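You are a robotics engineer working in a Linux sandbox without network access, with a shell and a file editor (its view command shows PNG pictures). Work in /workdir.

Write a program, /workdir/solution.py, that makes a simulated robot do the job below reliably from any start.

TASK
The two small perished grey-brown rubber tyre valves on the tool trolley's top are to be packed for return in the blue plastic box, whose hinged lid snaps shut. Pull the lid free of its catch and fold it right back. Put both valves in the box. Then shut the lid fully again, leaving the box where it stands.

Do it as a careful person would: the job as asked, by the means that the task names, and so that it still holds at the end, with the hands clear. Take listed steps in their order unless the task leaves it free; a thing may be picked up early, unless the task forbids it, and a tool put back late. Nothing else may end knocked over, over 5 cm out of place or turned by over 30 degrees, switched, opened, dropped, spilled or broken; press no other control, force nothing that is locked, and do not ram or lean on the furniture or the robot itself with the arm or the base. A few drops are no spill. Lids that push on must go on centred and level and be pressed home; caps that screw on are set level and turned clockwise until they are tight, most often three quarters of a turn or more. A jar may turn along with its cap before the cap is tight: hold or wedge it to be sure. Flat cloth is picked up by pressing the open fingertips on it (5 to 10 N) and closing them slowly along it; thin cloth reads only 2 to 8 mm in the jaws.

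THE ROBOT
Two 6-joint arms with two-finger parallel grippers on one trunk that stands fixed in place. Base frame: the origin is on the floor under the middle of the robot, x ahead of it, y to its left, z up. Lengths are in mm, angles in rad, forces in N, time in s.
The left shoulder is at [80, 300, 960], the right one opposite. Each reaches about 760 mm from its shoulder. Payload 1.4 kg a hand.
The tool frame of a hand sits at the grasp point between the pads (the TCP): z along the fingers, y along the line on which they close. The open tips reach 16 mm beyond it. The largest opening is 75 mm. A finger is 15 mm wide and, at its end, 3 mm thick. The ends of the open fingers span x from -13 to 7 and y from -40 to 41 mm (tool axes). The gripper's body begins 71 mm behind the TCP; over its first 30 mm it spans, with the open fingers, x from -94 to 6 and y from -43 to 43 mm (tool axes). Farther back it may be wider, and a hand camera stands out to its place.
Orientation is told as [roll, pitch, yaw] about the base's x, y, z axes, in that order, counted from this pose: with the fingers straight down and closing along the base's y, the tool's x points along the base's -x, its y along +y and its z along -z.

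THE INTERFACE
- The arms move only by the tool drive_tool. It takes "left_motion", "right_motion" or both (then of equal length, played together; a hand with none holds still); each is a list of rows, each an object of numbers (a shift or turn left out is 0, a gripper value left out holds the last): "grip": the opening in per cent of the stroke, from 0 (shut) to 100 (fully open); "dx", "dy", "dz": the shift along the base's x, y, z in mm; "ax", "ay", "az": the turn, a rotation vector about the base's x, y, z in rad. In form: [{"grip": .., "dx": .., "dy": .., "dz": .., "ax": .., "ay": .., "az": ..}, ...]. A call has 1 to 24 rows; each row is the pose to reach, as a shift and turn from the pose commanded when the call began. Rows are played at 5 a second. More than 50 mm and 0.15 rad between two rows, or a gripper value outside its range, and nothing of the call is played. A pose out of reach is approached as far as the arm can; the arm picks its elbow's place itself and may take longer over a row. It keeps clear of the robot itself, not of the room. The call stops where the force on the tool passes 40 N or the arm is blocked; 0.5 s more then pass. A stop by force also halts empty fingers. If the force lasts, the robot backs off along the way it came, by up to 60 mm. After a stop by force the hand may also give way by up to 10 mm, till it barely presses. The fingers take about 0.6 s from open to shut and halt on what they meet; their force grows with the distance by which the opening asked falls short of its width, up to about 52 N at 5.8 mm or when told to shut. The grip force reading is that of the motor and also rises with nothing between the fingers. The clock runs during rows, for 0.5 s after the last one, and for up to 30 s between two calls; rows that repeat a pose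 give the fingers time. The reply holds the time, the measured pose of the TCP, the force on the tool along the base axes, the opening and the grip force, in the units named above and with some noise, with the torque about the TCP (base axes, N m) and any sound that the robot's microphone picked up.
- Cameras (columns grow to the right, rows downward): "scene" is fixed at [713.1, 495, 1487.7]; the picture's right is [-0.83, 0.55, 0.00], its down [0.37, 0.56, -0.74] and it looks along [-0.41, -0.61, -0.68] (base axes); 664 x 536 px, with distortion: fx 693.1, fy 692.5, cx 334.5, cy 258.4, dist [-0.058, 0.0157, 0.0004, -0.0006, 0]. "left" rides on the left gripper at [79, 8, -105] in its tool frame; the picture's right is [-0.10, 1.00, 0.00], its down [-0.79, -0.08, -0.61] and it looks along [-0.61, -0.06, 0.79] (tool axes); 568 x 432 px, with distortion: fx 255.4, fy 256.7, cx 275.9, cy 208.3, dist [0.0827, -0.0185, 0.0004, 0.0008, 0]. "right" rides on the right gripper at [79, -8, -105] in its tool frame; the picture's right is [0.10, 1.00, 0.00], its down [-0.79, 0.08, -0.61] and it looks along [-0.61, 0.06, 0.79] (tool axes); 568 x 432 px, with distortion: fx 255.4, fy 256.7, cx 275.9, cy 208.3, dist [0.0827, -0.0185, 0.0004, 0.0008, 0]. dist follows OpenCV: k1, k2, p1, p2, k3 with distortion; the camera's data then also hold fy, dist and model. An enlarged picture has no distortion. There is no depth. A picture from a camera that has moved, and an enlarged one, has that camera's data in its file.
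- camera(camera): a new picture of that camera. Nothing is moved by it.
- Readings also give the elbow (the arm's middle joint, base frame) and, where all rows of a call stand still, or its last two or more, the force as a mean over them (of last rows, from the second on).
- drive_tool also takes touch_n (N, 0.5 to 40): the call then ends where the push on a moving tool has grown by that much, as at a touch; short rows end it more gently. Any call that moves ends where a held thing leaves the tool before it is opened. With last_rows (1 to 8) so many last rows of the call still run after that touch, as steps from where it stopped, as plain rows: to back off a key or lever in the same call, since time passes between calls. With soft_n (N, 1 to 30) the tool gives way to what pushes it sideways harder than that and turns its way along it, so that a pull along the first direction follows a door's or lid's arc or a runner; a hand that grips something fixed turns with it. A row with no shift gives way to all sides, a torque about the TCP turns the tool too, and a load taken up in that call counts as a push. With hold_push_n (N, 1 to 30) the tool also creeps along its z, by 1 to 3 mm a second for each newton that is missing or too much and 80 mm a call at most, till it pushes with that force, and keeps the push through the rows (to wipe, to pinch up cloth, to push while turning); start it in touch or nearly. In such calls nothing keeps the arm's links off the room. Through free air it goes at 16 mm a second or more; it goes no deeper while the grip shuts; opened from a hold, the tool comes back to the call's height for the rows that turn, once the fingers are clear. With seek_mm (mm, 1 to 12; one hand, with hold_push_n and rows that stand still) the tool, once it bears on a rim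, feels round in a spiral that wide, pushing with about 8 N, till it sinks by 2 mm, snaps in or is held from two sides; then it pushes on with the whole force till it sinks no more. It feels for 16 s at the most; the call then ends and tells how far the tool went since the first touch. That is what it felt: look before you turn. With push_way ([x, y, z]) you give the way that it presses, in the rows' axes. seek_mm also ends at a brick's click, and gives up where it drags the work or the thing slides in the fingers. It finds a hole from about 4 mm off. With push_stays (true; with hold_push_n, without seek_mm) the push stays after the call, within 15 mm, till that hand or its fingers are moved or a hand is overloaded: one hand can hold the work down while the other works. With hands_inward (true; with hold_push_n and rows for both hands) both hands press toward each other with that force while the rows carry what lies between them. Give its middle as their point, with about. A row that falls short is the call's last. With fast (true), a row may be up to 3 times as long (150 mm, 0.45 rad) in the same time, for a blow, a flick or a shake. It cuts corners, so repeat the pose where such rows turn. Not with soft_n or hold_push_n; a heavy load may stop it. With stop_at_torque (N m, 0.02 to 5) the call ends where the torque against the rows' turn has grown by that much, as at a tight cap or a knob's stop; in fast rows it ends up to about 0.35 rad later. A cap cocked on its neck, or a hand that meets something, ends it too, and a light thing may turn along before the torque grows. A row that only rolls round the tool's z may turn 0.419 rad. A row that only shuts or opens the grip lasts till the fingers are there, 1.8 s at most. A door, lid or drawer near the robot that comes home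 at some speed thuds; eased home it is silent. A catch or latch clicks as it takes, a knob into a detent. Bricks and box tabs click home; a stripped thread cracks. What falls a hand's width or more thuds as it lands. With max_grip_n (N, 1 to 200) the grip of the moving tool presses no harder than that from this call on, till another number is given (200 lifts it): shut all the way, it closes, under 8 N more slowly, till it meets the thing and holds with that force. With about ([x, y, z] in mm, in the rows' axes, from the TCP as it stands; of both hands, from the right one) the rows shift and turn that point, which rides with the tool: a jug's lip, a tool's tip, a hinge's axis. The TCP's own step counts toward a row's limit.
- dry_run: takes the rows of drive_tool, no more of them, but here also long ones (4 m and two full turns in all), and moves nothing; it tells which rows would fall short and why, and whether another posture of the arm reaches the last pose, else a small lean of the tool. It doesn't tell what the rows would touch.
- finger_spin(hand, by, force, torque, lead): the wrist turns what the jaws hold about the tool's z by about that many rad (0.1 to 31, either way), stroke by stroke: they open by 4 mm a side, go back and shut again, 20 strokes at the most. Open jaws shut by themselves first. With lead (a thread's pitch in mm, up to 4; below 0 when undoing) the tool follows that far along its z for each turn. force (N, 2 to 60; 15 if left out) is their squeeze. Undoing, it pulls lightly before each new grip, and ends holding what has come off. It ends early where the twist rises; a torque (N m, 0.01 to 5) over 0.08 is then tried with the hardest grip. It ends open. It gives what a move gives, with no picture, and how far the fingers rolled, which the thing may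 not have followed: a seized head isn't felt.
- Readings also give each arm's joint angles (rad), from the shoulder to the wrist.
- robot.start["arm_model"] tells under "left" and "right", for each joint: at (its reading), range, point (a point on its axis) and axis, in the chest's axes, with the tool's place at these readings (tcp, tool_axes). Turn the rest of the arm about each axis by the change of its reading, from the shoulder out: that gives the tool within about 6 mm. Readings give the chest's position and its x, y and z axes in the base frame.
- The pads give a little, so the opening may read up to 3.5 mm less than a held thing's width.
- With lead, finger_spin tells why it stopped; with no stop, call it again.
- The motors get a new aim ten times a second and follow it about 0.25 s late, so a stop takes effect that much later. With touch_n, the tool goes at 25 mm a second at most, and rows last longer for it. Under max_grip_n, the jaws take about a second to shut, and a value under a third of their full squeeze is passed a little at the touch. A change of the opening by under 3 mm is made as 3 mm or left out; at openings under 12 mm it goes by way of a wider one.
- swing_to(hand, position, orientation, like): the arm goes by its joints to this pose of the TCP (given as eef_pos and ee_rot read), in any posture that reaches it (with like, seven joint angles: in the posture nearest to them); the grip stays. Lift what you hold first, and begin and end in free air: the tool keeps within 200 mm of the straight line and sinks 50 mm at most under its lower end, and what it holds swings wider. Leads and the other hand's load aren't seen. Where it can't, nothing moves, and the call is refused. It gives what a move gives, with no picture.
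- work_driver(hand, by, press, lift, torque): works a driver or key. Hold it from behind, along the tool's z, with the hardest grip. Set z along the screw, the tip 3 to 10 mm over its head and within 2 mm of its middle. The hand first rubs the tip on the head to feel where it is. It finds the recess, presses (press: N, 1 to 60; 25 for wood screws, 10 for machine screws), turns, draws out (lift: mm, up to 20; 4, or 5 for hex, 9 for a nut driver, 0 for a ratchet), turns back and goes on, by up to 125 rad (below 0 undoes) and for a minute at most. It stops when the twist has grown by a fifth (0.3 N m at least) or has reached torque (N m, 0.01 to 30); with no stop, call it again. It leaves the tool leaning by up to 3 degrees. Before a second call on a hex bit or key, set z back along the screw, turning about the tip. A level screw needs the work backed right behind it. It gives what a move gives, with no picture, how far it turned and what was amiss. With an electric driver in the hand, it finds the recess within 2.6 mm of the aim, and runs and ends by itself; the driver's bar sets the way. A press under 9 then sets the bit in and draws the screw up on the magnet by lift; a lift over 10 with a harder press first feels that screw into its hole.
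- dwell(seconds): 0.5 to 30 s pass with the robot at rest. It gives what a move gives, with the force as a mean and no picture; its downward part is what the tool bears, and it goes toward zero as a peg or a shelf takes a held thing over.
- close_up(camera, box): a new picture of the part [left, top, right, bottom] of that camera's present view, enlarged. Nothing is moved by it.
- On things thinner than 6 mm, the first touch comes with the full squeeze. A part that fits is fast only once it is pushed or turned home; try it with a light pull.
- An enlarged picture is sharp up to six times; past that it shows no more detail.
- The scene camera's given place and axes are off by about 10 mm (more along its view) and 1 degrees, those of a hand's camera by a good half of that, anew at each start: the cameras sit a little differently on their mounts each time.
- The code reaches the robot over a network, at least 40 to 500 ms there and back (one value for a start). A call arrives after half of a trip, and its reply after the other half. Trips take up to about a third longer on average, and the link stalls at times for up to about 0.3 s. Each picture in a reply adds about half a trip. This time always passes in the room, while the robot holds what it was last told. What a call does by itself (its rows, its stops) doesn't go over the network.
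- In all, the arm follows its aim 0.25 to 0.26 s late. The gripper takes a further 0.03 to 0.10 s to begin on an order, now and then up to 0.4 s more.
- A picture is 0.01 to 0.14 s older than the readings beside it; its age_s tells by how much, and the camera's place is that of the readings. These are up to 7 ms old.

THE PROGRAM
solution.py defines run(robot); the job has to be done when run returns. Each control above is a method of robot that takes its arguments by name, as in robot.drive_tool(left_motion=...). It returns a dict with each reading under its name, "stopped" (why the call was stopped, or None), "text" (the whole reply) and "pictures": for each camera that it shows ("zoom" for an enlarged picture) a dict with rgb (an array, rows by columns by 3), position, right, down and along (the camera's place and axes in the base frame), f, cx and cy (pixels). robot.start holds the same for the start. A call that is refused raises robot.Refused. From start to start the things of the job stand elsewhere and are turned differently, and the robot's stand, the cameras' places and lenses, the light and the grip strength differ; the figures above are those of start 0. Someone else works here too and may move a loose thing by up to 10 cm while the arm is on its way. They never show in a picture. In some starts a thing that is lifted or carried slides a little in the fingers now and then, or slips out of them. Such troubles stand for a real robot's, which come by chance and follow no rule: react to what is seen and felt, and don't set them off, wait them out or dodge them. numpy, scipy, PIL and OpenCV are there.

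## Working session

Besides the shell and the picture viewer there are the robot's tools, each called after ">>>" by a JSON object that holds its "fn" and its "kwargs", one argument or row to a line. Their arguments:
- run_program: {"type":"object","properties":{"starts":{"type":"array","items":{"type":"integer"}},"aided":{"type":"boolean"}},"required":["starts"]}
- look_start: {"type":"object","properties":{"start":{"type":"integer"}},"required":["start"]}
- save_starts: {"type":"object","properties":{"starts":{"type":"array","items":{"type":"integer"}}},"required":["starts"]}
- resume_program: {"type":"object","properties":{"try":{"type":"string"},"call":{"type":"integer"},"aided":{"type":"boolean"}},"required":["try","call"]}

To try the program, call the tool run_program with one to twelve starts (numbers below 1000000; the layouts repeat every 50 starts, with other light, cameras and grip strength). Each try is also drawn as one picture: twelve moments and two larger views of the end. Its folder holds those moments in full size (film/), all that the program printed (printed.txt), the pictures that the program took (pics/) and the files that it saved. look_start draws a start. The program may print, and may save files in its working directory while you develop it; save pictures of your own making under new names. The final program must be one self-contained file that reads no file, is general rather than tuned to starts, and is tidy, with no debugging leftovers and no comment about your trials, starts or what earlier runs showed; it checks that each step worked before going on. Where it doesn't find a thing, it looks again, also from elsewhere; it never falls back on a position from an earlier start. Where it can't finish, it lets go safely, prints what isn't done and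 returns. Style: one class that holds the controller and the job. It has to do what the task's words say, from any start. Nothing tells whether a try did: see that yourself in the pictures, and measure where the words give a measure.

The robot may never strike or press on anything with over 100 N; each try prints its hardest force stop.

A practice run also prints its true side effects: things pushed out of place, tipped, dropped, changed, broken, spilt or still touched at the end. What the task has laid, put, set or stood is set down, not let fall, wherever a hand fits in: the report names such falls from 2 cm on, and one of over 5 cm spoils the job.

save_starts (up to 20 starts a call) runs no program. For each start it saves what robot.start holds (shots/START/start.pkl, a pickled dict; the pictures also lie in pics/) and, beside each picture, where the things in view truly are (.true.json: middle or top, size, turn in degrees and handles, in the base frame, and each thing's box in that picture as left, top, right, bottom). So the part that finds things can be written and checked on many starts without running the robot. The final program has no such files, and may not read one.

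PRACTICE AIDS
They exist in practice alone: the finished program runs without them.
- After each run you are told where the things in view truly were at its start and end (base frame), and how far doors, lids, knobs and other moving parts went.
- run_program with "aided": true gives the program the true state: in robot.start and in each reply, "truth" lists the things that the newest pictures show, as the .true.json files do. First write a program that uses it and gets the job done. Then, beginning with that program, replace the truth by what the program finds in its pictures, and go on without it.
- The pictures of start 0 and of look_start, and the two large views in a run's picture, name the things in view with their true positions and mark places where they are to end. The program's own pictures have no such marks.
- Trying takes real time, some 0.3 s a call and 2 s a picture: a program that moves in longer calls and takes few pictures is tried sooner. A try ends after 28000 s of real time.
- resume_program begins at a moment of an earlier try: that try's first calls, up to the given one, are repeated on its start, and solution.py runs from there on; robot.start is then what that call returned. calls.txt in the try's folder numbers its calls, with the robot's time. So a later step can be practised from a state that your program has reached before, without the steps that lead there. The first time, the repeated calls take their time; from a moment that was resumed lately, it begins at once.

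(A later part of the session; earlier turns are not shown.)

```bash
cd /workdir; ls; wc -l src/*.py; cat solution.py | head -120
```

```text
__pycache__
build.py
dev.py
job.py
kit.py
lib.py
pics
plan_test.py
runs
shots
solution.py
src
start0
tmp
vis.py
  184 src/00_head.py
  146 src/10_arms.py
  192 src/20_sight.py
  212 src/30_survey.py
   98 src/40_carry.py
   99 src/50_lid.py
  931 total
import sys; sys.path.insert(0,'/workdir')
from dev import *
lid=lambda r:things(r.truth,'lunch box lid')[0]['now']
def cycle(s,r,z,th,H,G=14):
    peg=s.stand_peg(); spot=s.tuck(36); print('tucked',hands(s,spot))
    def L(*a,**k): s.lean(spot,peg,*a,**k); print(r.n,a,hands(s,spot),state(r.truth))
    L(44,74,3); L(48,76,6); L(60,82,7); L(75,88,8); zz=z
    for h in list(range(8,H-2,6))+[H,H]: L(round(zz),th,h); zz+=.4*(z-s.lower_tip(spot)[2])
    z=round(zz)
    r.camera(camera='right'); L(z,th,H,G); r.camera(camera='right'); a=lid(r); note('z',z,'th',th,'H',H,'lid',a)
    L(z-10,th-4,H/2,G); L(62,83,6,G); L(50,78,6,G); L(40,74,5,G); L(36,72,0,G)
    s.move(RIGHT,s.pry(spot,90,36,72,G),s.pry(spot,125,65,60),stride=15); s.lift_peg(spot,peg); s.jostled(12); s.glance(RIGHT)
    if lid(r)>1:
        s.travel({LEFT:s.thumb(LEFT,115)},{LEFT:0}); s.move(LEFT,s.thumb(LEFT,84),stride=15)
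        for F in range(4,37,3):
            s.press({LEFT:[(s.thumb(LEFT,76),-F*UP)]}); print('press',F,s.now['left_wrist_force'],apply(inv(s.box())@s.tool(LEFT),TIP),lid(r))
            if lid(r)<.5: note('shut at',F,s.now['left_wrist_force']); break
        s.move(LEFT,s.thumb(LEFT,130))
    return a>1
@logged
def run(r):
    s=maker(r); d=restore(s,'/workdir/runs/043_start78/s1.pkl'); s.tilts={}
    for a in((86,93,14),(86,93,22)):
        s.present_box(); cycle(s,r,*a)
```

```bash
cd /workdir; cat src/00_head.py src/10_arms.py
```

```text
"""Pack two tyre valves into the snap-lid box on the tool trolley.

Lengths are in mm, angles in degrees unless they are joint angles, forces in N. Poses are 4 x 4
matrices. The box frame lies on the mat under the box's middle, with x toward the lid's tab.
"""
import itertools

import cv2
import numpy as np
from scipy import ndimage
from scipy.spatial.transform import Rotation

inv, norm = np.linalg.inv, np.linalg.norm

LEFT, RIGHT = 'left', 'right'
OTHER = {LEFT: RIGHT, RIGHT: LEFT}
UP = np.array([0.0, 0.0, 1.0])
TIP = np.array([0.0, 0.0, 11.0])                      # where the shut fingertips touch, in the tool frame
MAT = 770.0                                           # height of the trolley's top
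HINGE = np.array([-71.0, 0.0, 44.0])                  # in the box frame
STIFFNESS = np.array([80, 80, 80, 10, 10, 10.0])      # of the joints, N m per rad
BENT = np.array([-4, -4, 0.6, -4, 0.35, -4]), np.array([4, 4, 4, 4, 2.8, 4])    # keeps the arms off singular postures
FRICTION = np.array([3, 13, 10, 5, 6, 4]) * 1e-3      # by which a joint trails its aim, rad

# What the pictures are to tell. For each arm: the offsets of its six joints, the shift of its foot,
# and the shift and turn of its camera. Then the box's spot (x, y, heading) now and at the outset.
ARM = {LEFT: slice(0, 15), RIGHT: slice(15, 30)}
BOX, HOME = slice(30, 33), slice(33, 36)
ARM_DOUBT = np.array([0.5, 0.5, 0.5, 3.5, 1.3, 2.5, 4, 4, 4, 0.7, 0.7, 1, 0.55, 0.55, 0.55])
VIEW_DOUBT = np.array([0.8, 0.8, 0.8, 0.15, 0.15, 0.15])
STRAY = 0.03                                          # by which an arm's error changes along its way
GOOD_FIT = 0.87
FINGER_EDGES = np.array([[(-13, 37.3, 6.7), (-32.4, 37.3, -23.1)], [(5.7, 37.3, 6.4), (10.3, 37.6, -45.6)],
                         [(6.8, 41.1, 6.5), (8.7, 44, -17.5)], [(9.2, 48, -27.6), (10.9, 56.8, -53.4)]])

CELL = 5.0                                            # of the map of the trolley's top
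GRID = np.stack(np.meshgrid(np.arange(250, 900, CELL), np.arange(-450, 520, CELL), indexing='ij'), -1)
LOW, TALL = 22.0, 200.0                               # heights allowed for flat and for bulky things
SQUEEZE = 4.5                                         # with which the box is held while it slides
PEG_GAP, PEG_LOAD = 44.0, 24.0                        # of the fingers that stand behind the box as a stop


class Failed(Exception):
    """A step of the job that could not be done."""


def pose(turn=np.eye(3), place=(0, 0, 0)):
    T = np.eye(4)
    T[:3, :3], T[:3, 3] = turn, place
    return T


def rot(vector):
    return cv2.Rodrigues(np.asarray(vector, float))[0]


def shift(x=0.0, y=0.0, z=0.0):
    return pose(place=(x, y, z))


def turn(axis, degrees):
    return pose(rot(np.radians(degrees) * np.eye(3)['xyz'.index(axis)]))


def apply(T, points):
    return np.asarray(points, float) @ T[:3, :3].T + T[:3, 3]


def twist(A, B):
    """Shift and rotation vector, along the base axes, that lead from pose A to pose B."""
    return np.r_[B[:3, 3] - A[:3, 3], Rotation.from_matrix(B[:3, :3] @ A[:3, :3].T).as_rotvec()]


def nudge(step):
    """Pose from a shift and a rotation vector in degrees."""
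    return pose(rot(np.radians(step[3:])), step[:3])


def nudge_of(T):
    return np.r_[T[:3, 3], np.degrees(Rotation.from_matrix(T[:3, :3]).as_rotvec())]


def moved(T, step):
    return pose(rot(step[3:]) @ T[:3, :3], T[:3, 3] + step[:3])


def wrap(degrees):
    return (degrees + 180) % 360 - 180


def heading(vector):
    return np.degrees(np.arctan2(vector[1], vector[0]))


def flat(spot):
    """Frame on the mat at spot = (x, y, heading)."""
    return shift(spot[0], spot[1], MAT) @ turn('z', spot[2])


def near(spot, other, distance):
    return norm(spot[:2] - other[:2]) < distance and abs(wrap(spot[2] - other[2])) < distance / 2


def pointing(at, bearing, tilt, roll=0.0, point=TIP):
    """Tool pose with a point of the fingers at a place. They point down and, by tilt, toward the
    bearing; without roll they close across the bearing and the camera rides behind them."""
    down = pose(np.diag([-1.0, 1.0, -1.0]))
    return (shift(*at) @ turn('z', bearing) @ turn('y', -tilt) @ turn('z', roll) @ down
            @ shift(*-np.asarray(point, float)))


def block(xs, ys, zs):
    return np.array([(x, y, z) for x in xs for y in ys for z in zs], float)


def hull_of(mask):
    hull = np.zeros(mask.shape, np.uint8)
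    if mask.any():
        cv2.fillConvexPoly(hull, cv2.convexHull(cv2.findNonZero(mask.astype(np.uint8))), 1)
    return hull > 0


def outline(inset, z, steps=6):
    """The box's rounded outline at a height, drawn in by inset."""
    angles = np.concatenate([np.linspace(0, np.pi / 2, steps) + k * np.pi / 2 for k in range(4)])
    middles = np.repeat([(42.3, 77.9), (-42.3, 77.9), (-42.3, -77.9), (42.3, -77.9)], steps, axis=0)
    return np.c_[middles + max(27.1 - inset, 4) * np.c_[np.cos(angles), np.sin(angles)], np.full(4 * steps, z)]


def rod(x, z, radius, ys):
    angles = np.arange(10) * np.pi / 5
    return np.array([(x + radius * np.cos(a), y, z + radius * np.sin(a)) for a in angles for y in ys])


def swing_of(lid):
    return shift(*HINGE) @ turn('y', -lid) @ shift(*-HINGE)


def box_parts(lid=0.0):
    """Corner points of the box's convex parts, with the lid open by an angle."""
    swung = swing_of(lid)
    base = np.vstack([outline(*ring) for ring in ((9.8, 0), (6.3, 3.6), (0, 43))])
    cover = np.vstack([outline(*ring) for ring in ((0, 44.5), (2.7, 67.1), (4.3, 68.2), (9.4, 72.1), (25.1, 73.8))])
    tab = np.vstack([rod(71.8, 50, 3.5, (-33.5, 33.5)), block((62, 71.8), (-34.5, 34.5), (47, 53))])
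    return [base, apply(swung, cover), apply(swung, tab), block((60, 71.9), (-23.9, 23.9), (22.3, 42)),
            rod(-70.3, 44, 4, (38.4, 77.8)), rod(-70.3, 44, 4, (-77.8, -38.4))]


def beside_box(points):
    """How far points of the box frame lie outside its upright walls."""
    return norm(np.maximum(abs(points[..., :2]) - (42.3, 77.9), 0), axis=-1) - 27.1


def hand_parts(gap):
    """Corner points of the hand's convex parts in the tool frame: fingers, body, wrist and camera."""
    finger = np.vstack([block((-4, 7), (gap / 2, gap / 2 + 3), (16,)), block((-80, 7), (gap / 2, gap / 2 + 30), (-58,))])
    return [finger, finger * [1, -1, 1], block((-94, 7), (-46, 46), (-68, -101)), block((-84, -4), (-40, 40), (-101, -220)),
            block((0, 60), (-12, 12), (-105, -130)), block((60, 100), (-25, 25), (-92, -130))]


def fill(part, count=5):
    """Points throughout a part with eight corners."""
    corners = part[np.lexsort(part.T)].reshape(2, 2, 2, 3)
    weights = np.linspace([1, 0], [0, 1], count)
    return np.einsum('ai,bj,ck,ijkx->abcx', weights, weights, weights, corners).reshape(-1, 3)


class ValvePacker:
    def __init__(self, robot):
        self.robot = robot
        self.now = dict(robot.start)
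        self.arm = {hand: self.read_arm(hand) for hand in (LEFT, RIGHT)}
        self.aim = {hand: self.reading(hand) for hand in self.arm}
        self.lag = {hand: np.array([-FRICTION, FRICTION]) for hand in self.arm}
        self.load = {hand: np.zeros(6) for hand in self.arm}
        self.state = np.zeros(36)
        self.spread = np.diag(np.r_[ARM_DOUBT, ARM_DOUBT, np.ones(6)] ** 2)
        self.lid = None                               # its angle, once the box is found
        self.touched = False
        self.views = []
        self.off_low = self.off_tall = np.full(GRID.shape[:2], 1e3)
        self.tilts = {}
        self.seen_from = {hand: self.reading(hand)[:3, 3] for hand in self.arm}

    # ------------------------------------------------------------------ arms

    def read_arm(self, hand):
        model, used = self.now['arm_model'][hand], [0, 1, 3, 4, 5, 6]
        chest = pose(np.array(self.now['chest axes']).T, self.now['chest position'])
        axes = np.array(model['axis'])[used] @ chest[:3, :3].T
        tool_turn = Rotation.from_matrix(chest[:3, :3] @ np.array(model['tool_axes']).T).as_matrix()
        return dict(at=np.array(model['at'])[used], range=np.array(model['range'])[used].T,
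                    points=apply(chest, np.array(model['point'])[used]),
                    axes=axes / norm(axes, axis=1)[:, None],
                    tool=pose(tool_turn, apply(chest, model['tcp'])))

    def chain(self, hand, joints, state=None):
        """The tool's pose, and a point on and the direction of each joint's axis: as the motors
        read them or, given a state, as they truly are."""
        arm, T, points, axes = self.arm[hand], np.eye(4), [], []
        if state is not None:
            offsets = np.radians(state[ARM[hand]][:6])
            levers = np.cross(arm['axes'], arm['tool'][:3, 3] - arm['points'])
            T, joints = shift(*state[ARM[hand]][6:9] - offsets @ levers), joints + offsets
        for point, axis, angle in zip(arm['points'], arm['axes'], joints - arm['at']):
            points.append(apply(T, point))
            axes.append(T[:3, :3] @ axis)
            R = rot(axis * angle)
            T = T @ pose(R, point - R @ point)
        return T @ arm['tool'], np.array(points), np.array(axes)

    def solve(self, hand, target, state, seed=None, margin=0.01):
        """Joint angles for a pose of the tool, and by how much they miss it."""
        low, high = self.arm[hand]['range']
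        if state is not None:
            low, high = np.maximum(low, BENT[0]), np.minimum(high, BENT[1])
        joints = self.arm[hand]['at'] if seed is None else seed
        for _ in range(40):
            T, points, axes = self.chain(hand, joints, state)
            miss = twist(T, target) * [1, 1, 1, 200, 200, 200]
            J = np.vstack([np.cross(axes, T[:3, 3] - points).T, 200 * axes.T])
            step = np.linalg.solve(J.T @ J + 60 * np.eye(6), J.T @ miss)
            before, joints = joints, np.clip(joints + step / max(1, abs(step).max() / 0.4), low + margin, high - margin)
            if abs(joints - before).max() < 2e-4:
                break
        return joints, norm(miss)

    def reaches(self, hand, target, margin=0.06):
        return self.solve(hand, target, self.state, margin=margin)[1] < 1

    def reading(self, hand):
        R = Rotation.from_euler('xyz', self.now[hand + '_ee_rot']).as_matrix()
        return pose(R @ np.diag([-1.0, 1.0, -1.0]), self.now[hand + '_eef_pos'])

    def joints(self, hand, T=None):
        seed = np.array(self.now[hand + '_joint angles'])[[0, 1, 3, 4, 5, 6]]
        return self.solve(hand, self.reading(hand) if T is None else T, None, seed, margin=-0.2)[0]

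    def tool(self, hand):
        return self.chain(hand, self.joints(hand), self.state)[0]

    def gap(self, hand):
        return self.now[hand + '_finger_gap']

    def drive(self, paths, gaps=None, **options):
        """Plays lists of commanded poses; tells whether they were played to their end."""
        count = max(map(len, paths.values()))
        for first in range(0, count, 24):
            motions = {}
            for hand, path in paths.items():
                part = (path + path[-1:] * count)[first:min(first + 24, count)]
                grip = {'grip': float(gaps[hand]) / 0.75} if hand in (gaps or {}) else {}
                motions[hand + '_motion'] = [
                    dict(zip(('dx', 'dy', 'dz', 'ax', 'ay', 'az'), twist(self.aim[hand], T).tolist()), **grip)
                    for T in part]
                self.aim[hand] = part[-1]
            reply = self.robot.drive_tool(**motions, **options)
            self.now.update(reply)
            if reply['stopped'] or 'out of reach' in reply['text']:
                for hand in paths:
                    self.aim[hand], self.load[hand] = self.reading(hand), np.zeros(6)
                return False
        return True

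    def follow(self, plans, gaps=None, rest=0, learn=True, **options):
        """Plays lists of (joint angles, joint torques), aiming beyond them by friction and load."""
        paths, ways = {}, {}
        for hand, plan in plans.items():
            joints, last = self.joints(hand), self.aim[hand]
            T, points, axes = self.chain(hand, joints)
            levers = np.maximum(norm(np.cross(axes, T[:3, 3] - points), axis=1), 60)
            lead = np.clip(self.joints(hand, last) - joints - self.load[hand] / STIFFNESS, *self.lag[hand])
            way, path = np.full(6, -1), []
            for goal, torques in plan:
                turning = abs(goal - joints) * levers > 0.35
                way = np.where(turning, goal > joints, way)
                lead = np.where(turning, np.where(goal > joints, self.lag[hand][1], self.lag[hand][0]), lead)
                joints = np.where(turning, goal, joints)
                aim = np.clip(joints + lead + torques / STIFFNESS, *(self.arm[hand]['range'] + [[0.004], [-0.004]]))
                step = twist(last, self.chain(hand, aim)[0])
                rows = int(max(norm(step[:3]) / 48, norm(step[3:]) / 0.145)) + 1
                path += [moved(last, step * (row + 1) / rows) for row in range(rows)]
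                last = path[-1]
            paths[hand], ways[hand], self.load[hand] = path + [last] * rest, way, torques
        done = self.drive(paths, gaps, **options)
        for hand in plans if done and learn else ():
            miss = plans[hand][-1][0] - self.joints(hand)
            for joint in np.flatnonzero(ways[hand] >= 0):
                side = ways[hand][joint]
                limits = sorted([0, (2 * side - 1) * 2.5 * FRICTION[joint]])
                self.lag[hand][side, joint] = np.clip(self.lag[hand][side, joint] + 0.8 * miss[joint], *limits)
        return done

    def plan(self, hand, stages):
        """Joint angles and torques for stages of (tool pose, force that the fingertips exert)."""
        joints, rows = self.joints(hand), []
        for T, force in stages:
            joints, _ = self.solve(hand, T, self.state, joints)
            T, points, axes = self.chain(hand, joints, self.state)
            rows.append((joints, np.cross(axes, apply(T, TIP) - points) @ force / 1000))
        return rows

    @staticmethod
    def line(start, end, stride=35.0, force=np.zeros(3)):
        step = twist(start, end)
        rows = int(max(norm(step[:3]) / stride, norm(step[3:]) / 0.11)) + 1
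        return [(moved(start, step * (row + 1) / rows), force) for row in range(rows)]

    def move(self, hand, *targets, stride=35.0, gap=None, within=None, **options):
        """Straight moves through free air; with within, the last pose is met that closely."""
        stages = [(self.tool(hand), None)]
        for T in targets:
            stages += self.line(stages[-1][0], T, stride)
        done = self.follow({hand: self.plan(hand, stages[1:])}, None if gap is None else {hand: gap}, **options)
        for _ in range(3 if within else 0):
            if not done or norm(self.tool(hand)[:3, 3] - targets[-1][:3, 3]) < within:
                break
            done = self.follow({hand: self.plan(hand, stages[-1:])}, rest=1)
        return done

    def joint_line(self, hand, start, end):
        samples = [self.chain(hand, joints)[0] for joints in np.linspace(start, end, 9)]
        steps = np.array([twist(A, B) for A, B in zip(samples, samples[1:])])
        rows = int(8 * max(norm(steps[:, :3], axis=1).max() / 44, norm(steps[:, 3:], axis=1).max() / 0.135)) + 1
        return np.linspace(start, end, rows + 1)[1:]

    def press(self, stages, gaps=None, rest=1):
        """Plays stages of (tool pose, force) in contact, with one hand or both."""
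        return self.follow({hand: self.plan(hand, rows) for hand, rows in stages.items()}, gaps, rest, learn=False)
```

```bash
cd /workdir; cat src/50_lid.py; cat dev.py
```

```text
    # ------------------------------------------------------------------ the lid

    def peg(self, spot, x=-72.0, z=0.0):
        """Pose of the left hand that stands on the mat behind the box as a stop for it."""
        T = self.within_reach(LEFT, pointing(apply(flat(spot), (x, 0, z)), spot[2], 18, 180, (5, 0, 11)), (5, 0, 11))
        return shift(z=abs(T[2, 1]) * (PEG_GAP / 2 + 3)) @ T

    def pry(self, spot, x, z, tilt, gap=0.0):
        """Pose of the right hand that points at the box's front, by the tip of its lower finger."""
        return pointing(apply(flat(spot), (x, 0, z)), spot[2] + 180, tilt, -90, TIP - (0, gap / 2, 0))

    def under_lid(self, spot, angle):
        """Pose of the right hand on whose shut fingers the lid rests at an angle."""
        depth = min(41 + 25 * np.tan(np.radians(angle - 25)), 69)
        place = apply(flat(spot) @ swing_of(angle), (44, -np.clip(angle - 20, 0, 40), depth))
        return pointing(place, spot[2] + 180 - np.clip(angle - 20, 0, 40) / 2, 84, -90)

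    def behind_lid(self, spot, angle):
        """Pose of the left hand whose shut fingers touch the lid's outside at an angle."""
        place = apply(flat(spot) @ swing_of(angle), (36, 0, 77))
        return self.within_reach(LEFT, pointing(place, spot[2], 38, 90))

    def can_work(self, spot, margin):
        """Whether both hands can get at a box that stands at this spot."""
        tips = apply(flat(spot), [(-77, -25, 0), (-77, 25, 0)])
        poses = [(LEFT, self.peg(spot)), (LEFT, self.behind_lid(spot, 115)), (RIGHT, self.under_lid(spot, 82)),
                 (RIGHT, self.pry(spot, 100, 30, 68)), (RIGHT, self.pry(spot, 45, 66, 86))]
        return self.on_map(self.off_low, tips).min() > 12 and abs(poses[0][1][2, 1]) < 0.4 - margin and all(
            self.clearance(T, fingers=False, box=False) > 0 and self.reaches(hand, T, margin) for hand, T in poses)

    def work_spot(self):
        """The nearest spot at which the box has room to be turned and the hands can open it."""
        now, places = self.state[BOX], GRID[::2, ::2].reshape(-1, 2)
        room = self.on_map(self.off_low, places)
        costs = norm(places - now[:2], axis=1) + 8 * np.maximum(128 - room, 0)
        for index in np.argsort(np.where(room > 80, costs, np.inf))[:min(400, (room > 80).sum())]:
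            for facing in (-108, -116, -124):
                if self.can_work(np.r_[places[index], facing], 0.12):
                    return np.r_[places[index], facing]
        raise Failed('there is no room to open the box')

    def present_box(self):
        """Turns the box's tab toward the right hand, unless it is within reach as it stands."""
        for _ in range(3):
            if abs(wrap(self.state[BOX][2] + 111)) < 17 and self.can_work(self.state[BOX], 0.04):
                return
            spot = self.work_spot()
            self.bring(spot, spot[:2], 14)
        raise Failed('the box could not be turned within reach of the hands')

    def stand_peg(self):
        """Puts the left fingertips on the mat behind the box and the right ones before its front."""
        for _ in range(3):
            spot = self.state[BOX].copy()
            self.travel({LEFT: self.peg(spot, -97, 60), RIGHT: self.pry(spot, 125, 65, 60)}, {LEFT: PEG_GAP, RIGHT: 0})
            if not self.glance(LEFT, RIGHT):
                self.locate()
            elif near(self.state[BOX], spot, 14):
                break
        else:
            raise Failed('the hands could not be placed at the box')
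        self.note_home()
        spot = self.state[BOX].copy()
        if not self.move(LEFT, self.peg(spot, -77, 14), stride=20, within=2):
            raise Failed('the left hand was stopped behind the box')
        self.press({LEFT: [(self.peg(spot, -70, -2), -force * UP) for force in np.linspace(0, PEG_LOAD, 6)]})
        self.jostled(3)
        return self.tool(LEFT)

    def tuck(self, height):
        """Brings the shut right fingertips to the catch plate and slides them up under the tab."""
        self.move(RIGHT, self.pry(self.state[BOX], 112, height, 72), self.pry(self.state[BOX], 96, height, 72), stride=20, gap=0)
        self.glance(RIGHT)
        spot = self.state[BOX].copy()
        self.move(RIGHT, self.pry(spot, 78, height, 72), stride=6, within=1.5)
        way = (74, height), (70, height + 1), (67, 40), (64, 44), (61, 47)
        self.press({RIGHT: [(self.pry(spot, x, z, 72), np.zeros(3)) for x, z in way]})
        return spot

    def lower_tip(self, spot):
        return apply(inv(flat(spot)) @ self.tool(RIGHT), TIP - (0, self.gap(RIGHT) / 2, 0))

    def lean(self, spot, peg, z, tilt, push, gap=0.0):
        """Pushes the box against the peg with the right hand's lower fingertip at a height."""
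        front, (x, _, height) = flat(spot)[:3, 0], self.lower_tip(spot)
        force = -push * (front + UP * (height - 41) / 143)
        return self.press({RIGHT: [(self.pry(spot, x, z, tilt, gap), force)],
                           LEFT: [(peg, 0.4 * push * front - PEG_LOAD * UP)]}, {RIGHT: gap}, rest=2)

    def lift_peg(self, spot, peg):
        here = apply(inv(flat(spot)) @ peg, (5, 0, 11))
        self.press({LEFT: [(peg, -force * UP) for force in (12, 0)]
                    + [(self.peg(spot, here[0] - back, up), np.zeros(3)) for back, up in ((4, 14), (12, 40), (20, 70), (28, 100))]})

    def thumb(self, hand, height):
        """Pose of a hand whose shut fingers point down at the lid, near its front."""
        place = apply(self.box(), (48, 0, height))
        return self.within_reach(hand, pointing(place, heading(place - self.arm[hand]['points'][0]), 0))

"""development wrapper: logs calls, saves pictures and truth"""
import pickle, numpy as np, cv2, traceback
from job import *
np.set_printoptions(precision=1,suppress=True,linewidth=200)
class Spy:
    def __init__(s,robot): s._r=robot; s.start=robot.start; s.Refused=robot.Refused; s.n=0; s.truth=robot.start.get('truth'); s.last=dict(robot.start); s.tag=''; s.log=[]
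    def __getattr__(s,name):
        def call(**kw):
            r=getattr(s._r,name)(**kw); s.n+=1
            if name!='dry_run': s.last.update(r)
            if r.get('truth'): s.truth=r['truth']
            if name in('camera','close_up'):
                P=r['pictures']; P=P.get('zoom') or P[kw['camera']]
                nm='p%03d_%s%s'%(s.n,kw['camera'][0],s.tag)
                Q=dict(P); Q['rgb']=cv2.imencode('.png',P['rgb'][...,::-1])[1].tobytes()
                pickle.dump((Q,{k:v for k,v in s.last.items() if k not in('pictures','text')},kw),open(nm+'.pkl','wb'))
            else:
                if name=='drive_tool': pickle.dump((s.n,kw,{k:v for k,v in r.items() if k not in('pictures','truth')}),open('drives.pkl','ab'))
                extra=[l[:150] for l in r['text'].split('\n') if l and not l.startswith(('left_','right_','left joints','right joints','chest','clock','stops so far'))]
                if extra or r['stopped']: print('   !! call',s.n,extra or r['stopped'])
            return r
        return call
def load(f):
    P,now,kw=pickle.load(open(f,'rb')); P['rgb']=cv2.imdecode(np.frombuffer(P['rgb'],np.uint8),1)[...,::-1].copy(); return P,now,kw
def things(truth,name): return [t for t in truth or [] if t['name']==name and 'centre' in t]
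def true_spot(truth):
    b=things(truth,'lunch box')
    return np.array([*b[0]['centre'][:2],wrap(b[0]['yaw']-90)]) if b else None
def state(truth):
    b=things(truth,'lunch box'); l=things(truth,'lunch box lid')
    return 'BOX %s tilt %s LID %s'%(true_spot(truth),[t['tilt'] for t in b],[t['now'] for t in l])
def dump(s,name,**kw):
    d={k:v for k,v in s.__dict__.items() if k not in('robot','now','views','arm') and not callable(v)}; d.update(kw); pickle.dump(d,open(name,'wb'))
def chart_image(s):
    im=np.dstack([np.clip(s.off_low*2,0,255)*(s.off_low>0)+40*(s.off_low>0)]*3).clip(0,255).astype(np.uint8); im[s.off_tall<=0]=(0,0,255)
    im=cv2.resize(im,None,fx=2,fy=2,interpolation=cv2.INTER_NEAREST)
    px=lambda p:np.round(((np.array(p)[...,:2]-GRID[0,0])/CELL+.5)*2).astype(np.int32)[...,::-1]
    cv2.polylines(im,[px(apply(s.box(),outline(0,0)))],True,(255,100,0)); cv2.circle(im,px(apply(s.box(),(75,0,0))).tolist(),3,(255,100,0))
    return im,px
import sys,contextlib
def logged(f):
    def run(robot):
        out=sys.stdout
        with open('log.txt','w') as log, contextlib.redirect_stdout(log):
            try: f(Spy(robot))
            except Exception as e:
                traceback.print_exc(limit=-3,file=log,chain=False); tb=traceback.extract_tb(e.__traceback__)[-1]; print('EXC',repr(e)[:200],tb.name,tb.lineno,file=out)
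    return run
def note(*a):
    print(*a); print(*a,file=sys.__stdout__)
def trace(s,r,*names):
    """logs entry and exit of methods with the true state"""
    import functools
    for nm in names:
        def wrapf(f,nm=nm):
            def g(*a,**k):
                out=f(*a,**k); ts=true_spot(r.truth); e=None if ts is None else s.state[BOX]-ts
                if e is not None: e[2]=wrap(e[2])
                ar=[np.round(x,1).tolist() if isinstance(x,(np.ndarray,float)) and np.size(x)<4 else x if isinstance(x,(int,str,tuple)) else '.' for x in a]
                print('[%d t%d] %s%s -> %s | est err %s sd %s | %s'%(r.n,s.now['clock'],nm,ar,out if isinstance(out,(bool,int,float,np.bool_)) or (isinstance(out,np.ndarray) and out.size<4) else '',e,np.sqrt(np.diag(s.spread)[BOX]),state(r.truth))); return out
            return g
        setattr(s,nm,wrapf(getattr(s,nm)))
def hands(s,spot):
    B=inv(flat(spot)); R=B@s.tool(RIGHT); L=B@s.tool(LEFT); n=s.now
    return 'R tip %s th %.0f gap %.1f F %s | L tip %s F %s'%(apply(R,(0,-s.gap(RIGHT)/2,11)),np.degrees(np.arccos(-R[2,2])),s.gap(RIGHT),B[:3,:3]@n['right_wrist_force'],apply(L,(5,0,11)),B[:3,:3]@n['left_wrist_force'])
def restore(s,name):
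    d=pickle.load(open(name,'rb')); s.__dict__.update(d); return d
def maker(r):
    if 'arm_model' not in r.start: r.start=dict(r.start,arm_model=pickle.load(open('/workdir/shots/0/start.pkl','rb'))['arm_model'])
    return ValvePacker(r)
```

```bash
cd /workdir; cat src/20_sight.py
```

```text
    # ------------------------------------------------------------------ pictures

    def picture(self, hand):
        place, foot = self.reading(hand)[:3, 3], np.arange(6, 9) + ARM[hand].start
        self.spread[foot, foot] += (STRAY * norm(place - self.seen_from[hand])) ** 2
        self.seen_from[hand] = place
        return self.view_from(hand, self.robot.camera(camera=hand)['pictures'][hand])

    def view_from(self, hand, shot):
        axes = Rotation.from_matrix(np.c_[shot['right'], shot['down'], shot['along']]).as_matrix()
        lens = np.array([[shot['f'], 0, shot['cx']], [0, shot.get('fy', shot['f']), shot['cy']], [0, 0, 1]])
        view = dict(hand=hand, rgb=shot['rgb'], K=lens, dist=np.array(shot.get('dist', np.zeros(5)), float),
                    joints=self.joints(hand), mount=inv(self.reading(hand)) @ pose(axes, shot['position']))
        own = hand_parts(self.gap(hand))[:2] + [block((-94, 9), (-60, 60), (-90, -56))]
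        parts = [apply(self.tool(hand), part) for part in own]
        for part in hand_parts(self.gap(OTHER[hand])):
            part = apply(self.tool(OTHER[hand]), part)
            if apply(inv(self.eye(view)), part)[:, 2].min() > 20:
                parts.append(part)
        view['hidden'] = ndimage.distance_transform_edt(~self.cover(view, parts)) < 0.05 * shot['f']
        return view

    def eye(self, view, state=None):
        state = self.state if state is None else state
        hand = view['hand']
        return self.chain(hand, view['joints'], state)[0] @ nudge(state[ARM[hand]][9:]) @ view['mount']

    @staticmethod
    def through_lens(view, local):
        plane = local[..., :2] / np.maximum(local[..., 2:], 5)
        k1, k2, _, _, k3 = view['dist']
        square = np.minimum((plane ** 2).sum(-1, keepdims=True), 2.0)
        plane = plane * (1 + k1 * square + k2 * square ** 2 + k3 * square ** 3)
        return plane * np.diag(view['K'])[:2] + view['K'][:2, 2]

    def project(self, view, points):
        return self.through_lens(view, apply(inv(self.eye(view)), np.reshape(points, (-1, 3))))

    def seat_camera(self, views):
        """Finds how a camera sits on its mount from the edges of the open fingers in its pictures."""
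        view, best = views[0], np.zeros(3)
        edges = np.linspace(FINGER_EDGES[:, 0], FINGER_EDGES[:, 1], 12, axis=1)
        edges = apply(inv(view['mount']), np.vstack([edges, edges * [1, -1, 1]]))
        for blur, step, count in ((2.0, 1.6, 9), (1.0, 0.3, 6)):
            shifts = best + step * block(*[range(-count, count + 1)] * 3) * (1, 1, 2)
            pixels = self.through_lens(view, edges + shifts[:, None, None])
            along = pixels[:, :, -1:] - pixels[:, :, :1]
            across = along[..., ::-1] * [1, -1] * blur / norm(along, axis=-1, keepdims=True)
            sides = [(pixels + sign * across).reshape(len(shifts), -1, 2).astype(np.float32) for sign in (1, -1)]
            contrast = 0
            for shot in views:
                colour = cv2.GaussianBlur(np.log(shot['rgb'].astype(np.float32) + 20), (0, 0), blur)
                one, other = (cv2.remap(colour, side, None, cv2.INTER_LINEAR) for side in sides)
                contrast += np.sqrt(norm(one - other, axis=2)).sum(1)
            best = shifts[contrast.argmax()]
        self.state[ARM[view['hand']]][9:12] = -view['mount'][:3, :3] @ best

    @staticmethod
    def unproject(view, pixels):
        return cv2.undistortPoints(np.asarray(pixels, float).reshape(-1, 1, 2), view['K'], view['dist'])[:, 0]

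    def on_plane(self, view, pixels, height):
        """Where the rays of pixels meet a level plane at a height over the mat."""
        plane, eye = self.unproject(view, pixels), self.eye(view)
        rays = np.c_[plane, np.ones(len(plane))] @ eye[:3, :3].T
        return eye[:3, 3] + rays * (MAT + height - eye[2, 3]) / np.minimum(rays[:, 2:], -0.02)

    def cover(self, view, parts):
        """The pixels that convex parts cover."""
        mask = np.zeros(view['rgb'].shape[:2], np.uint8)
        for part in parts:
            cv2.fillConvexPoly(mask, cv2.convexHull(self.project(view, part).clip(-9e3, 9e3).astype(np.int32)), 1)
        return mask > 0

    def sample(self, view, points, image):
        """An image's values at the pixels of points, NaN where these are not in view."""
        u, v = self.project(view, points).T
        seen = ndimage.map_coordinates(view['hidden'], [v, u], order=0, cval=True) == 0
        values = ndimage.map_coordinates(image.astype(np.float32), [v, u], order=1)
        return np.where(seen, values, np.nan).reshape(np.shape(points)[:-1])

    @staticmethod
    def blue(view, expected=True):
        """The pixels that have the blue found where the box is expected, those that may be a sheen
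        on it, and how blue each pixel is."""
        red, green, blue = cv2.GaussianBlur(view['rgb'].astype(np.float32), (0, 0), 0.7).transpose(2, 0, 1)
        depth = (blue - red) / (blue + 1)
        bluish = (blue - red > 18) & (green > 0.3 * blue) & (green < 0.9 * blue)
        sure = bluish & (depth > 0.42) & expected
        if sure.sum() < 50:
            return sure, sure, blue
        mask = bluish & (depth > max(0.77 * np.median(depth[sure]), 0.36))
        mask |= (blue > min(1.12 * np.percentile(blue[sure], 70), 250)) & (blue - red > 25)
        sheen = (blue > 0.85 * np.median(blue[sure])) & (blue - red > 10)
        return ndimage.binary_opening(mask, np.ones((3, 3))), sheen, blue - 0.7 * red

    def box_edge(self, view, expected):
        """The blue patches that lie mostly on the expected pixels, and the points of their outline."""
        mask, sheen, strength = self.blue(view, expected)
        labels, _ = ndimage.label(mask & (ndimage.distance_transform_edt(~expected) < 45))
        sizes = np.bincount(labels.ravel())
        mask = ((np.bincount(labels.ravel(), expected.ravel()) > 0.3 * sizes) & (sizes > 30))[labels] & (labels > 0)
        mask |= sheen & hull_of(mask)
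        mask = ndimage.binary_fill_holes(cv2.morphologyEx(mask.astype(np.uint8), cv2.MORPH_CLOSE, np.ones((5, 5))))
        clear = ndimage.binary_erosion(~view['hidden'], iterations=3)
        points, across = [np.zeros((0, 2))], np.arange(-3, 3.01, 0.25)
        for contour in cv2.findContours(mask.astype(np.uint8), cv2.RETR_EXTERNAL, cv2.CHAIN_APPROX_NONE)[0]:
            pixels = contour[:, 0]
            smooth = ndimage.gaussian_filter1d(pixels.astype(float), 1.5, axis=0, mode='wrap')
            normals = (np.roll(smooth, -1, 0) - np.roll(smooth, 1, 0))[:, ::-1] * [1, -1]
            normals /= norm(normals, axis=1)[:, None] + 1e-9
            probes = smooth[:, None] + normals[:, None] * across[:, None]
            profile = ndimage.map_coordinates(strength, [probes[..., 1], probes[..., 0]], order=1, mode='nearest')
            weights = abs(np.gradient(profile, axis=1)) ** 3 + 1e-9
            exact = smooth + normals * (weights @ across / weights.sum(1))[:, None]
            points.append(exact[clear[pixels[:, 1], pixels[:, 0]]][::2])
        return mask, np.vstack(points)

    @staticmethod
    def match(edge, parts, box_to_camera):
        """For each outline point, the nearest place on the model's outline and the normal there."""
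        best = np.full(len(edge), np.inf)
        places, normals = np.zeros((len(edge), 3)), np.zeros((len(edge), 2))
        for part in parts:
            local = apply(box_to_camera, part)
            depth = np.maximum(local[:, 2], 5)
            plane = local[:, :2] / depth[:, None]
            a = cv2.convexHull(plane.astype(np.float32), returnPoints=False).ravel()
            b = np.roll(a, -1)
            sides = plane[b] - plane[a]
            outward = sides[:, ::-1] * [1, -1] / (norm(sides, axis=1)[:, None] + 1e-12)
            beyond = edge @ outward.T - (plane[a] * outward).sum(1)
            k, distance = beyond.argmax(1), beyond.max(1)
            t = (((edge - plane[a[k]]) * sides[k]).sum(1) / ((sides[k] ** 2).sum(1) + 1e-12)).clip(0, 1)
            t = t * depth[a[k]] / (t * depth[a[k]] + (1 - t) * depth[b[k]])
            nearer = distance < best
            best[nearer], normals[nearer] = distance[nearer], outward[k[nearer]]
            places[nearer] = (part[a[k]] + t[:, None] * (part[b[k]] - part[a[k]]))[nearer]
        return places, normals

    def fit(self, view, edge, model, spread, lid=0.0):
        """Finds the parameters with which model(parameters), the box's pose in the camera's frame,
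        explains the outline points. spread is their covariance beforehand; returns them, their
        covariance after this view and each point's miss in pixels."""
        edge, parts, focal = self.unproject(view, edge), box_parts(lid), view['K'][0, 0]
        x, prior = np.zeros(len(spread)), inv(spread)
        for scale in np.r_[np.geomspace(20, 0.6, 18), [0.6] * 8]:
            places, normals = self.match(edge, parts, model(x))

            def misses(parameters):
                local = apply(model(parameters), places)
                return ((edge - local[:, :2] / np.maximum(local[:, 2:], 5)) * normals).sum(1) * focal

            miss = misses(x)
            J = np.array([misses(x + step) - miss for step in 1e-4 * np.eye(len(x))]).T / 1e-4
            weights = 1 / (1 + (miss / scale) ** 2) / (3 * scale) ** 2
            information = J.T @ (J * weights[:, None]) + prior
            x = x - np.linalg.solve(information, J.T @ (weights * miss) + prior @ x)
        return x, inv(information), miss

    def explain(self, view, lid=0.0, learn=True):
        """Fits the box to a view from about where it is believed to be. Returns how well it fits,
        from 0 to 1; a good fit corrects the box's spot and the arms' errors."""
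        def relative(state):
            return inv(self.eye(view, state)) @ flat(state[BOX])

        spread, view['close'] = self.spread, 0.0
        mask, edge = self.box_edge(view, self.box_pixels(view, flat(self.state[BOX]), lid))
        if len(edge) < 40:
            return 0.0
        before = relative(self.state)
        slopes = np.array([nudge_of(relative(self.state + step) @ inv(before))
                           for step in 0.01 * np.eye(len(self.state))]).T / 0.01
        doubt = slopes @ spread @ slopes.T + np.diag(VIEW_DOUBT ** 2)
        step, doubt_left, miss = self.fit(view, edge, lambda x: nudge(x) @ before, doubt, lid)
        seen = nudge(step) @ before
        drawn, shown = self.box_pixels(view, self.eye(view) @ seen, lid), ~view['hidden']
        overlap = (drawn & mask & shown).sum() / max(((drawn | mask) & shown).sum(), 1)
        quality = overlap * (0.7 + 0.3 * (abs(miss) < 1.2).mean()) * (step @ inv(doubt) @ step < 60)
        if learn and quality > GOOD_FIT:
            gain = spread @ slopes.T @ inv(doubt)
            state = self.state + gain @ step
            explained = (slopes @ gain @ step)
            self.state = state + gain @ (nudge_of(nudge(explained) @ before @ inv(relative(state))))
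            self.spread = spread - gain @ (doubt - doubt_left) @ gain.T
        view['close'] = (abs(miss) < 0.7).mean()
        view['box'], view['edge'], view['miss'], view['chi'] = self.eye(view) @ seen, edge, miss, step @ inv(doubt) @ step
        return quality

    def box_pixels(self, view, box, lid=0.0):
        return self.cover(view, [apply(box, part) for part in box_parts(lid)])
```

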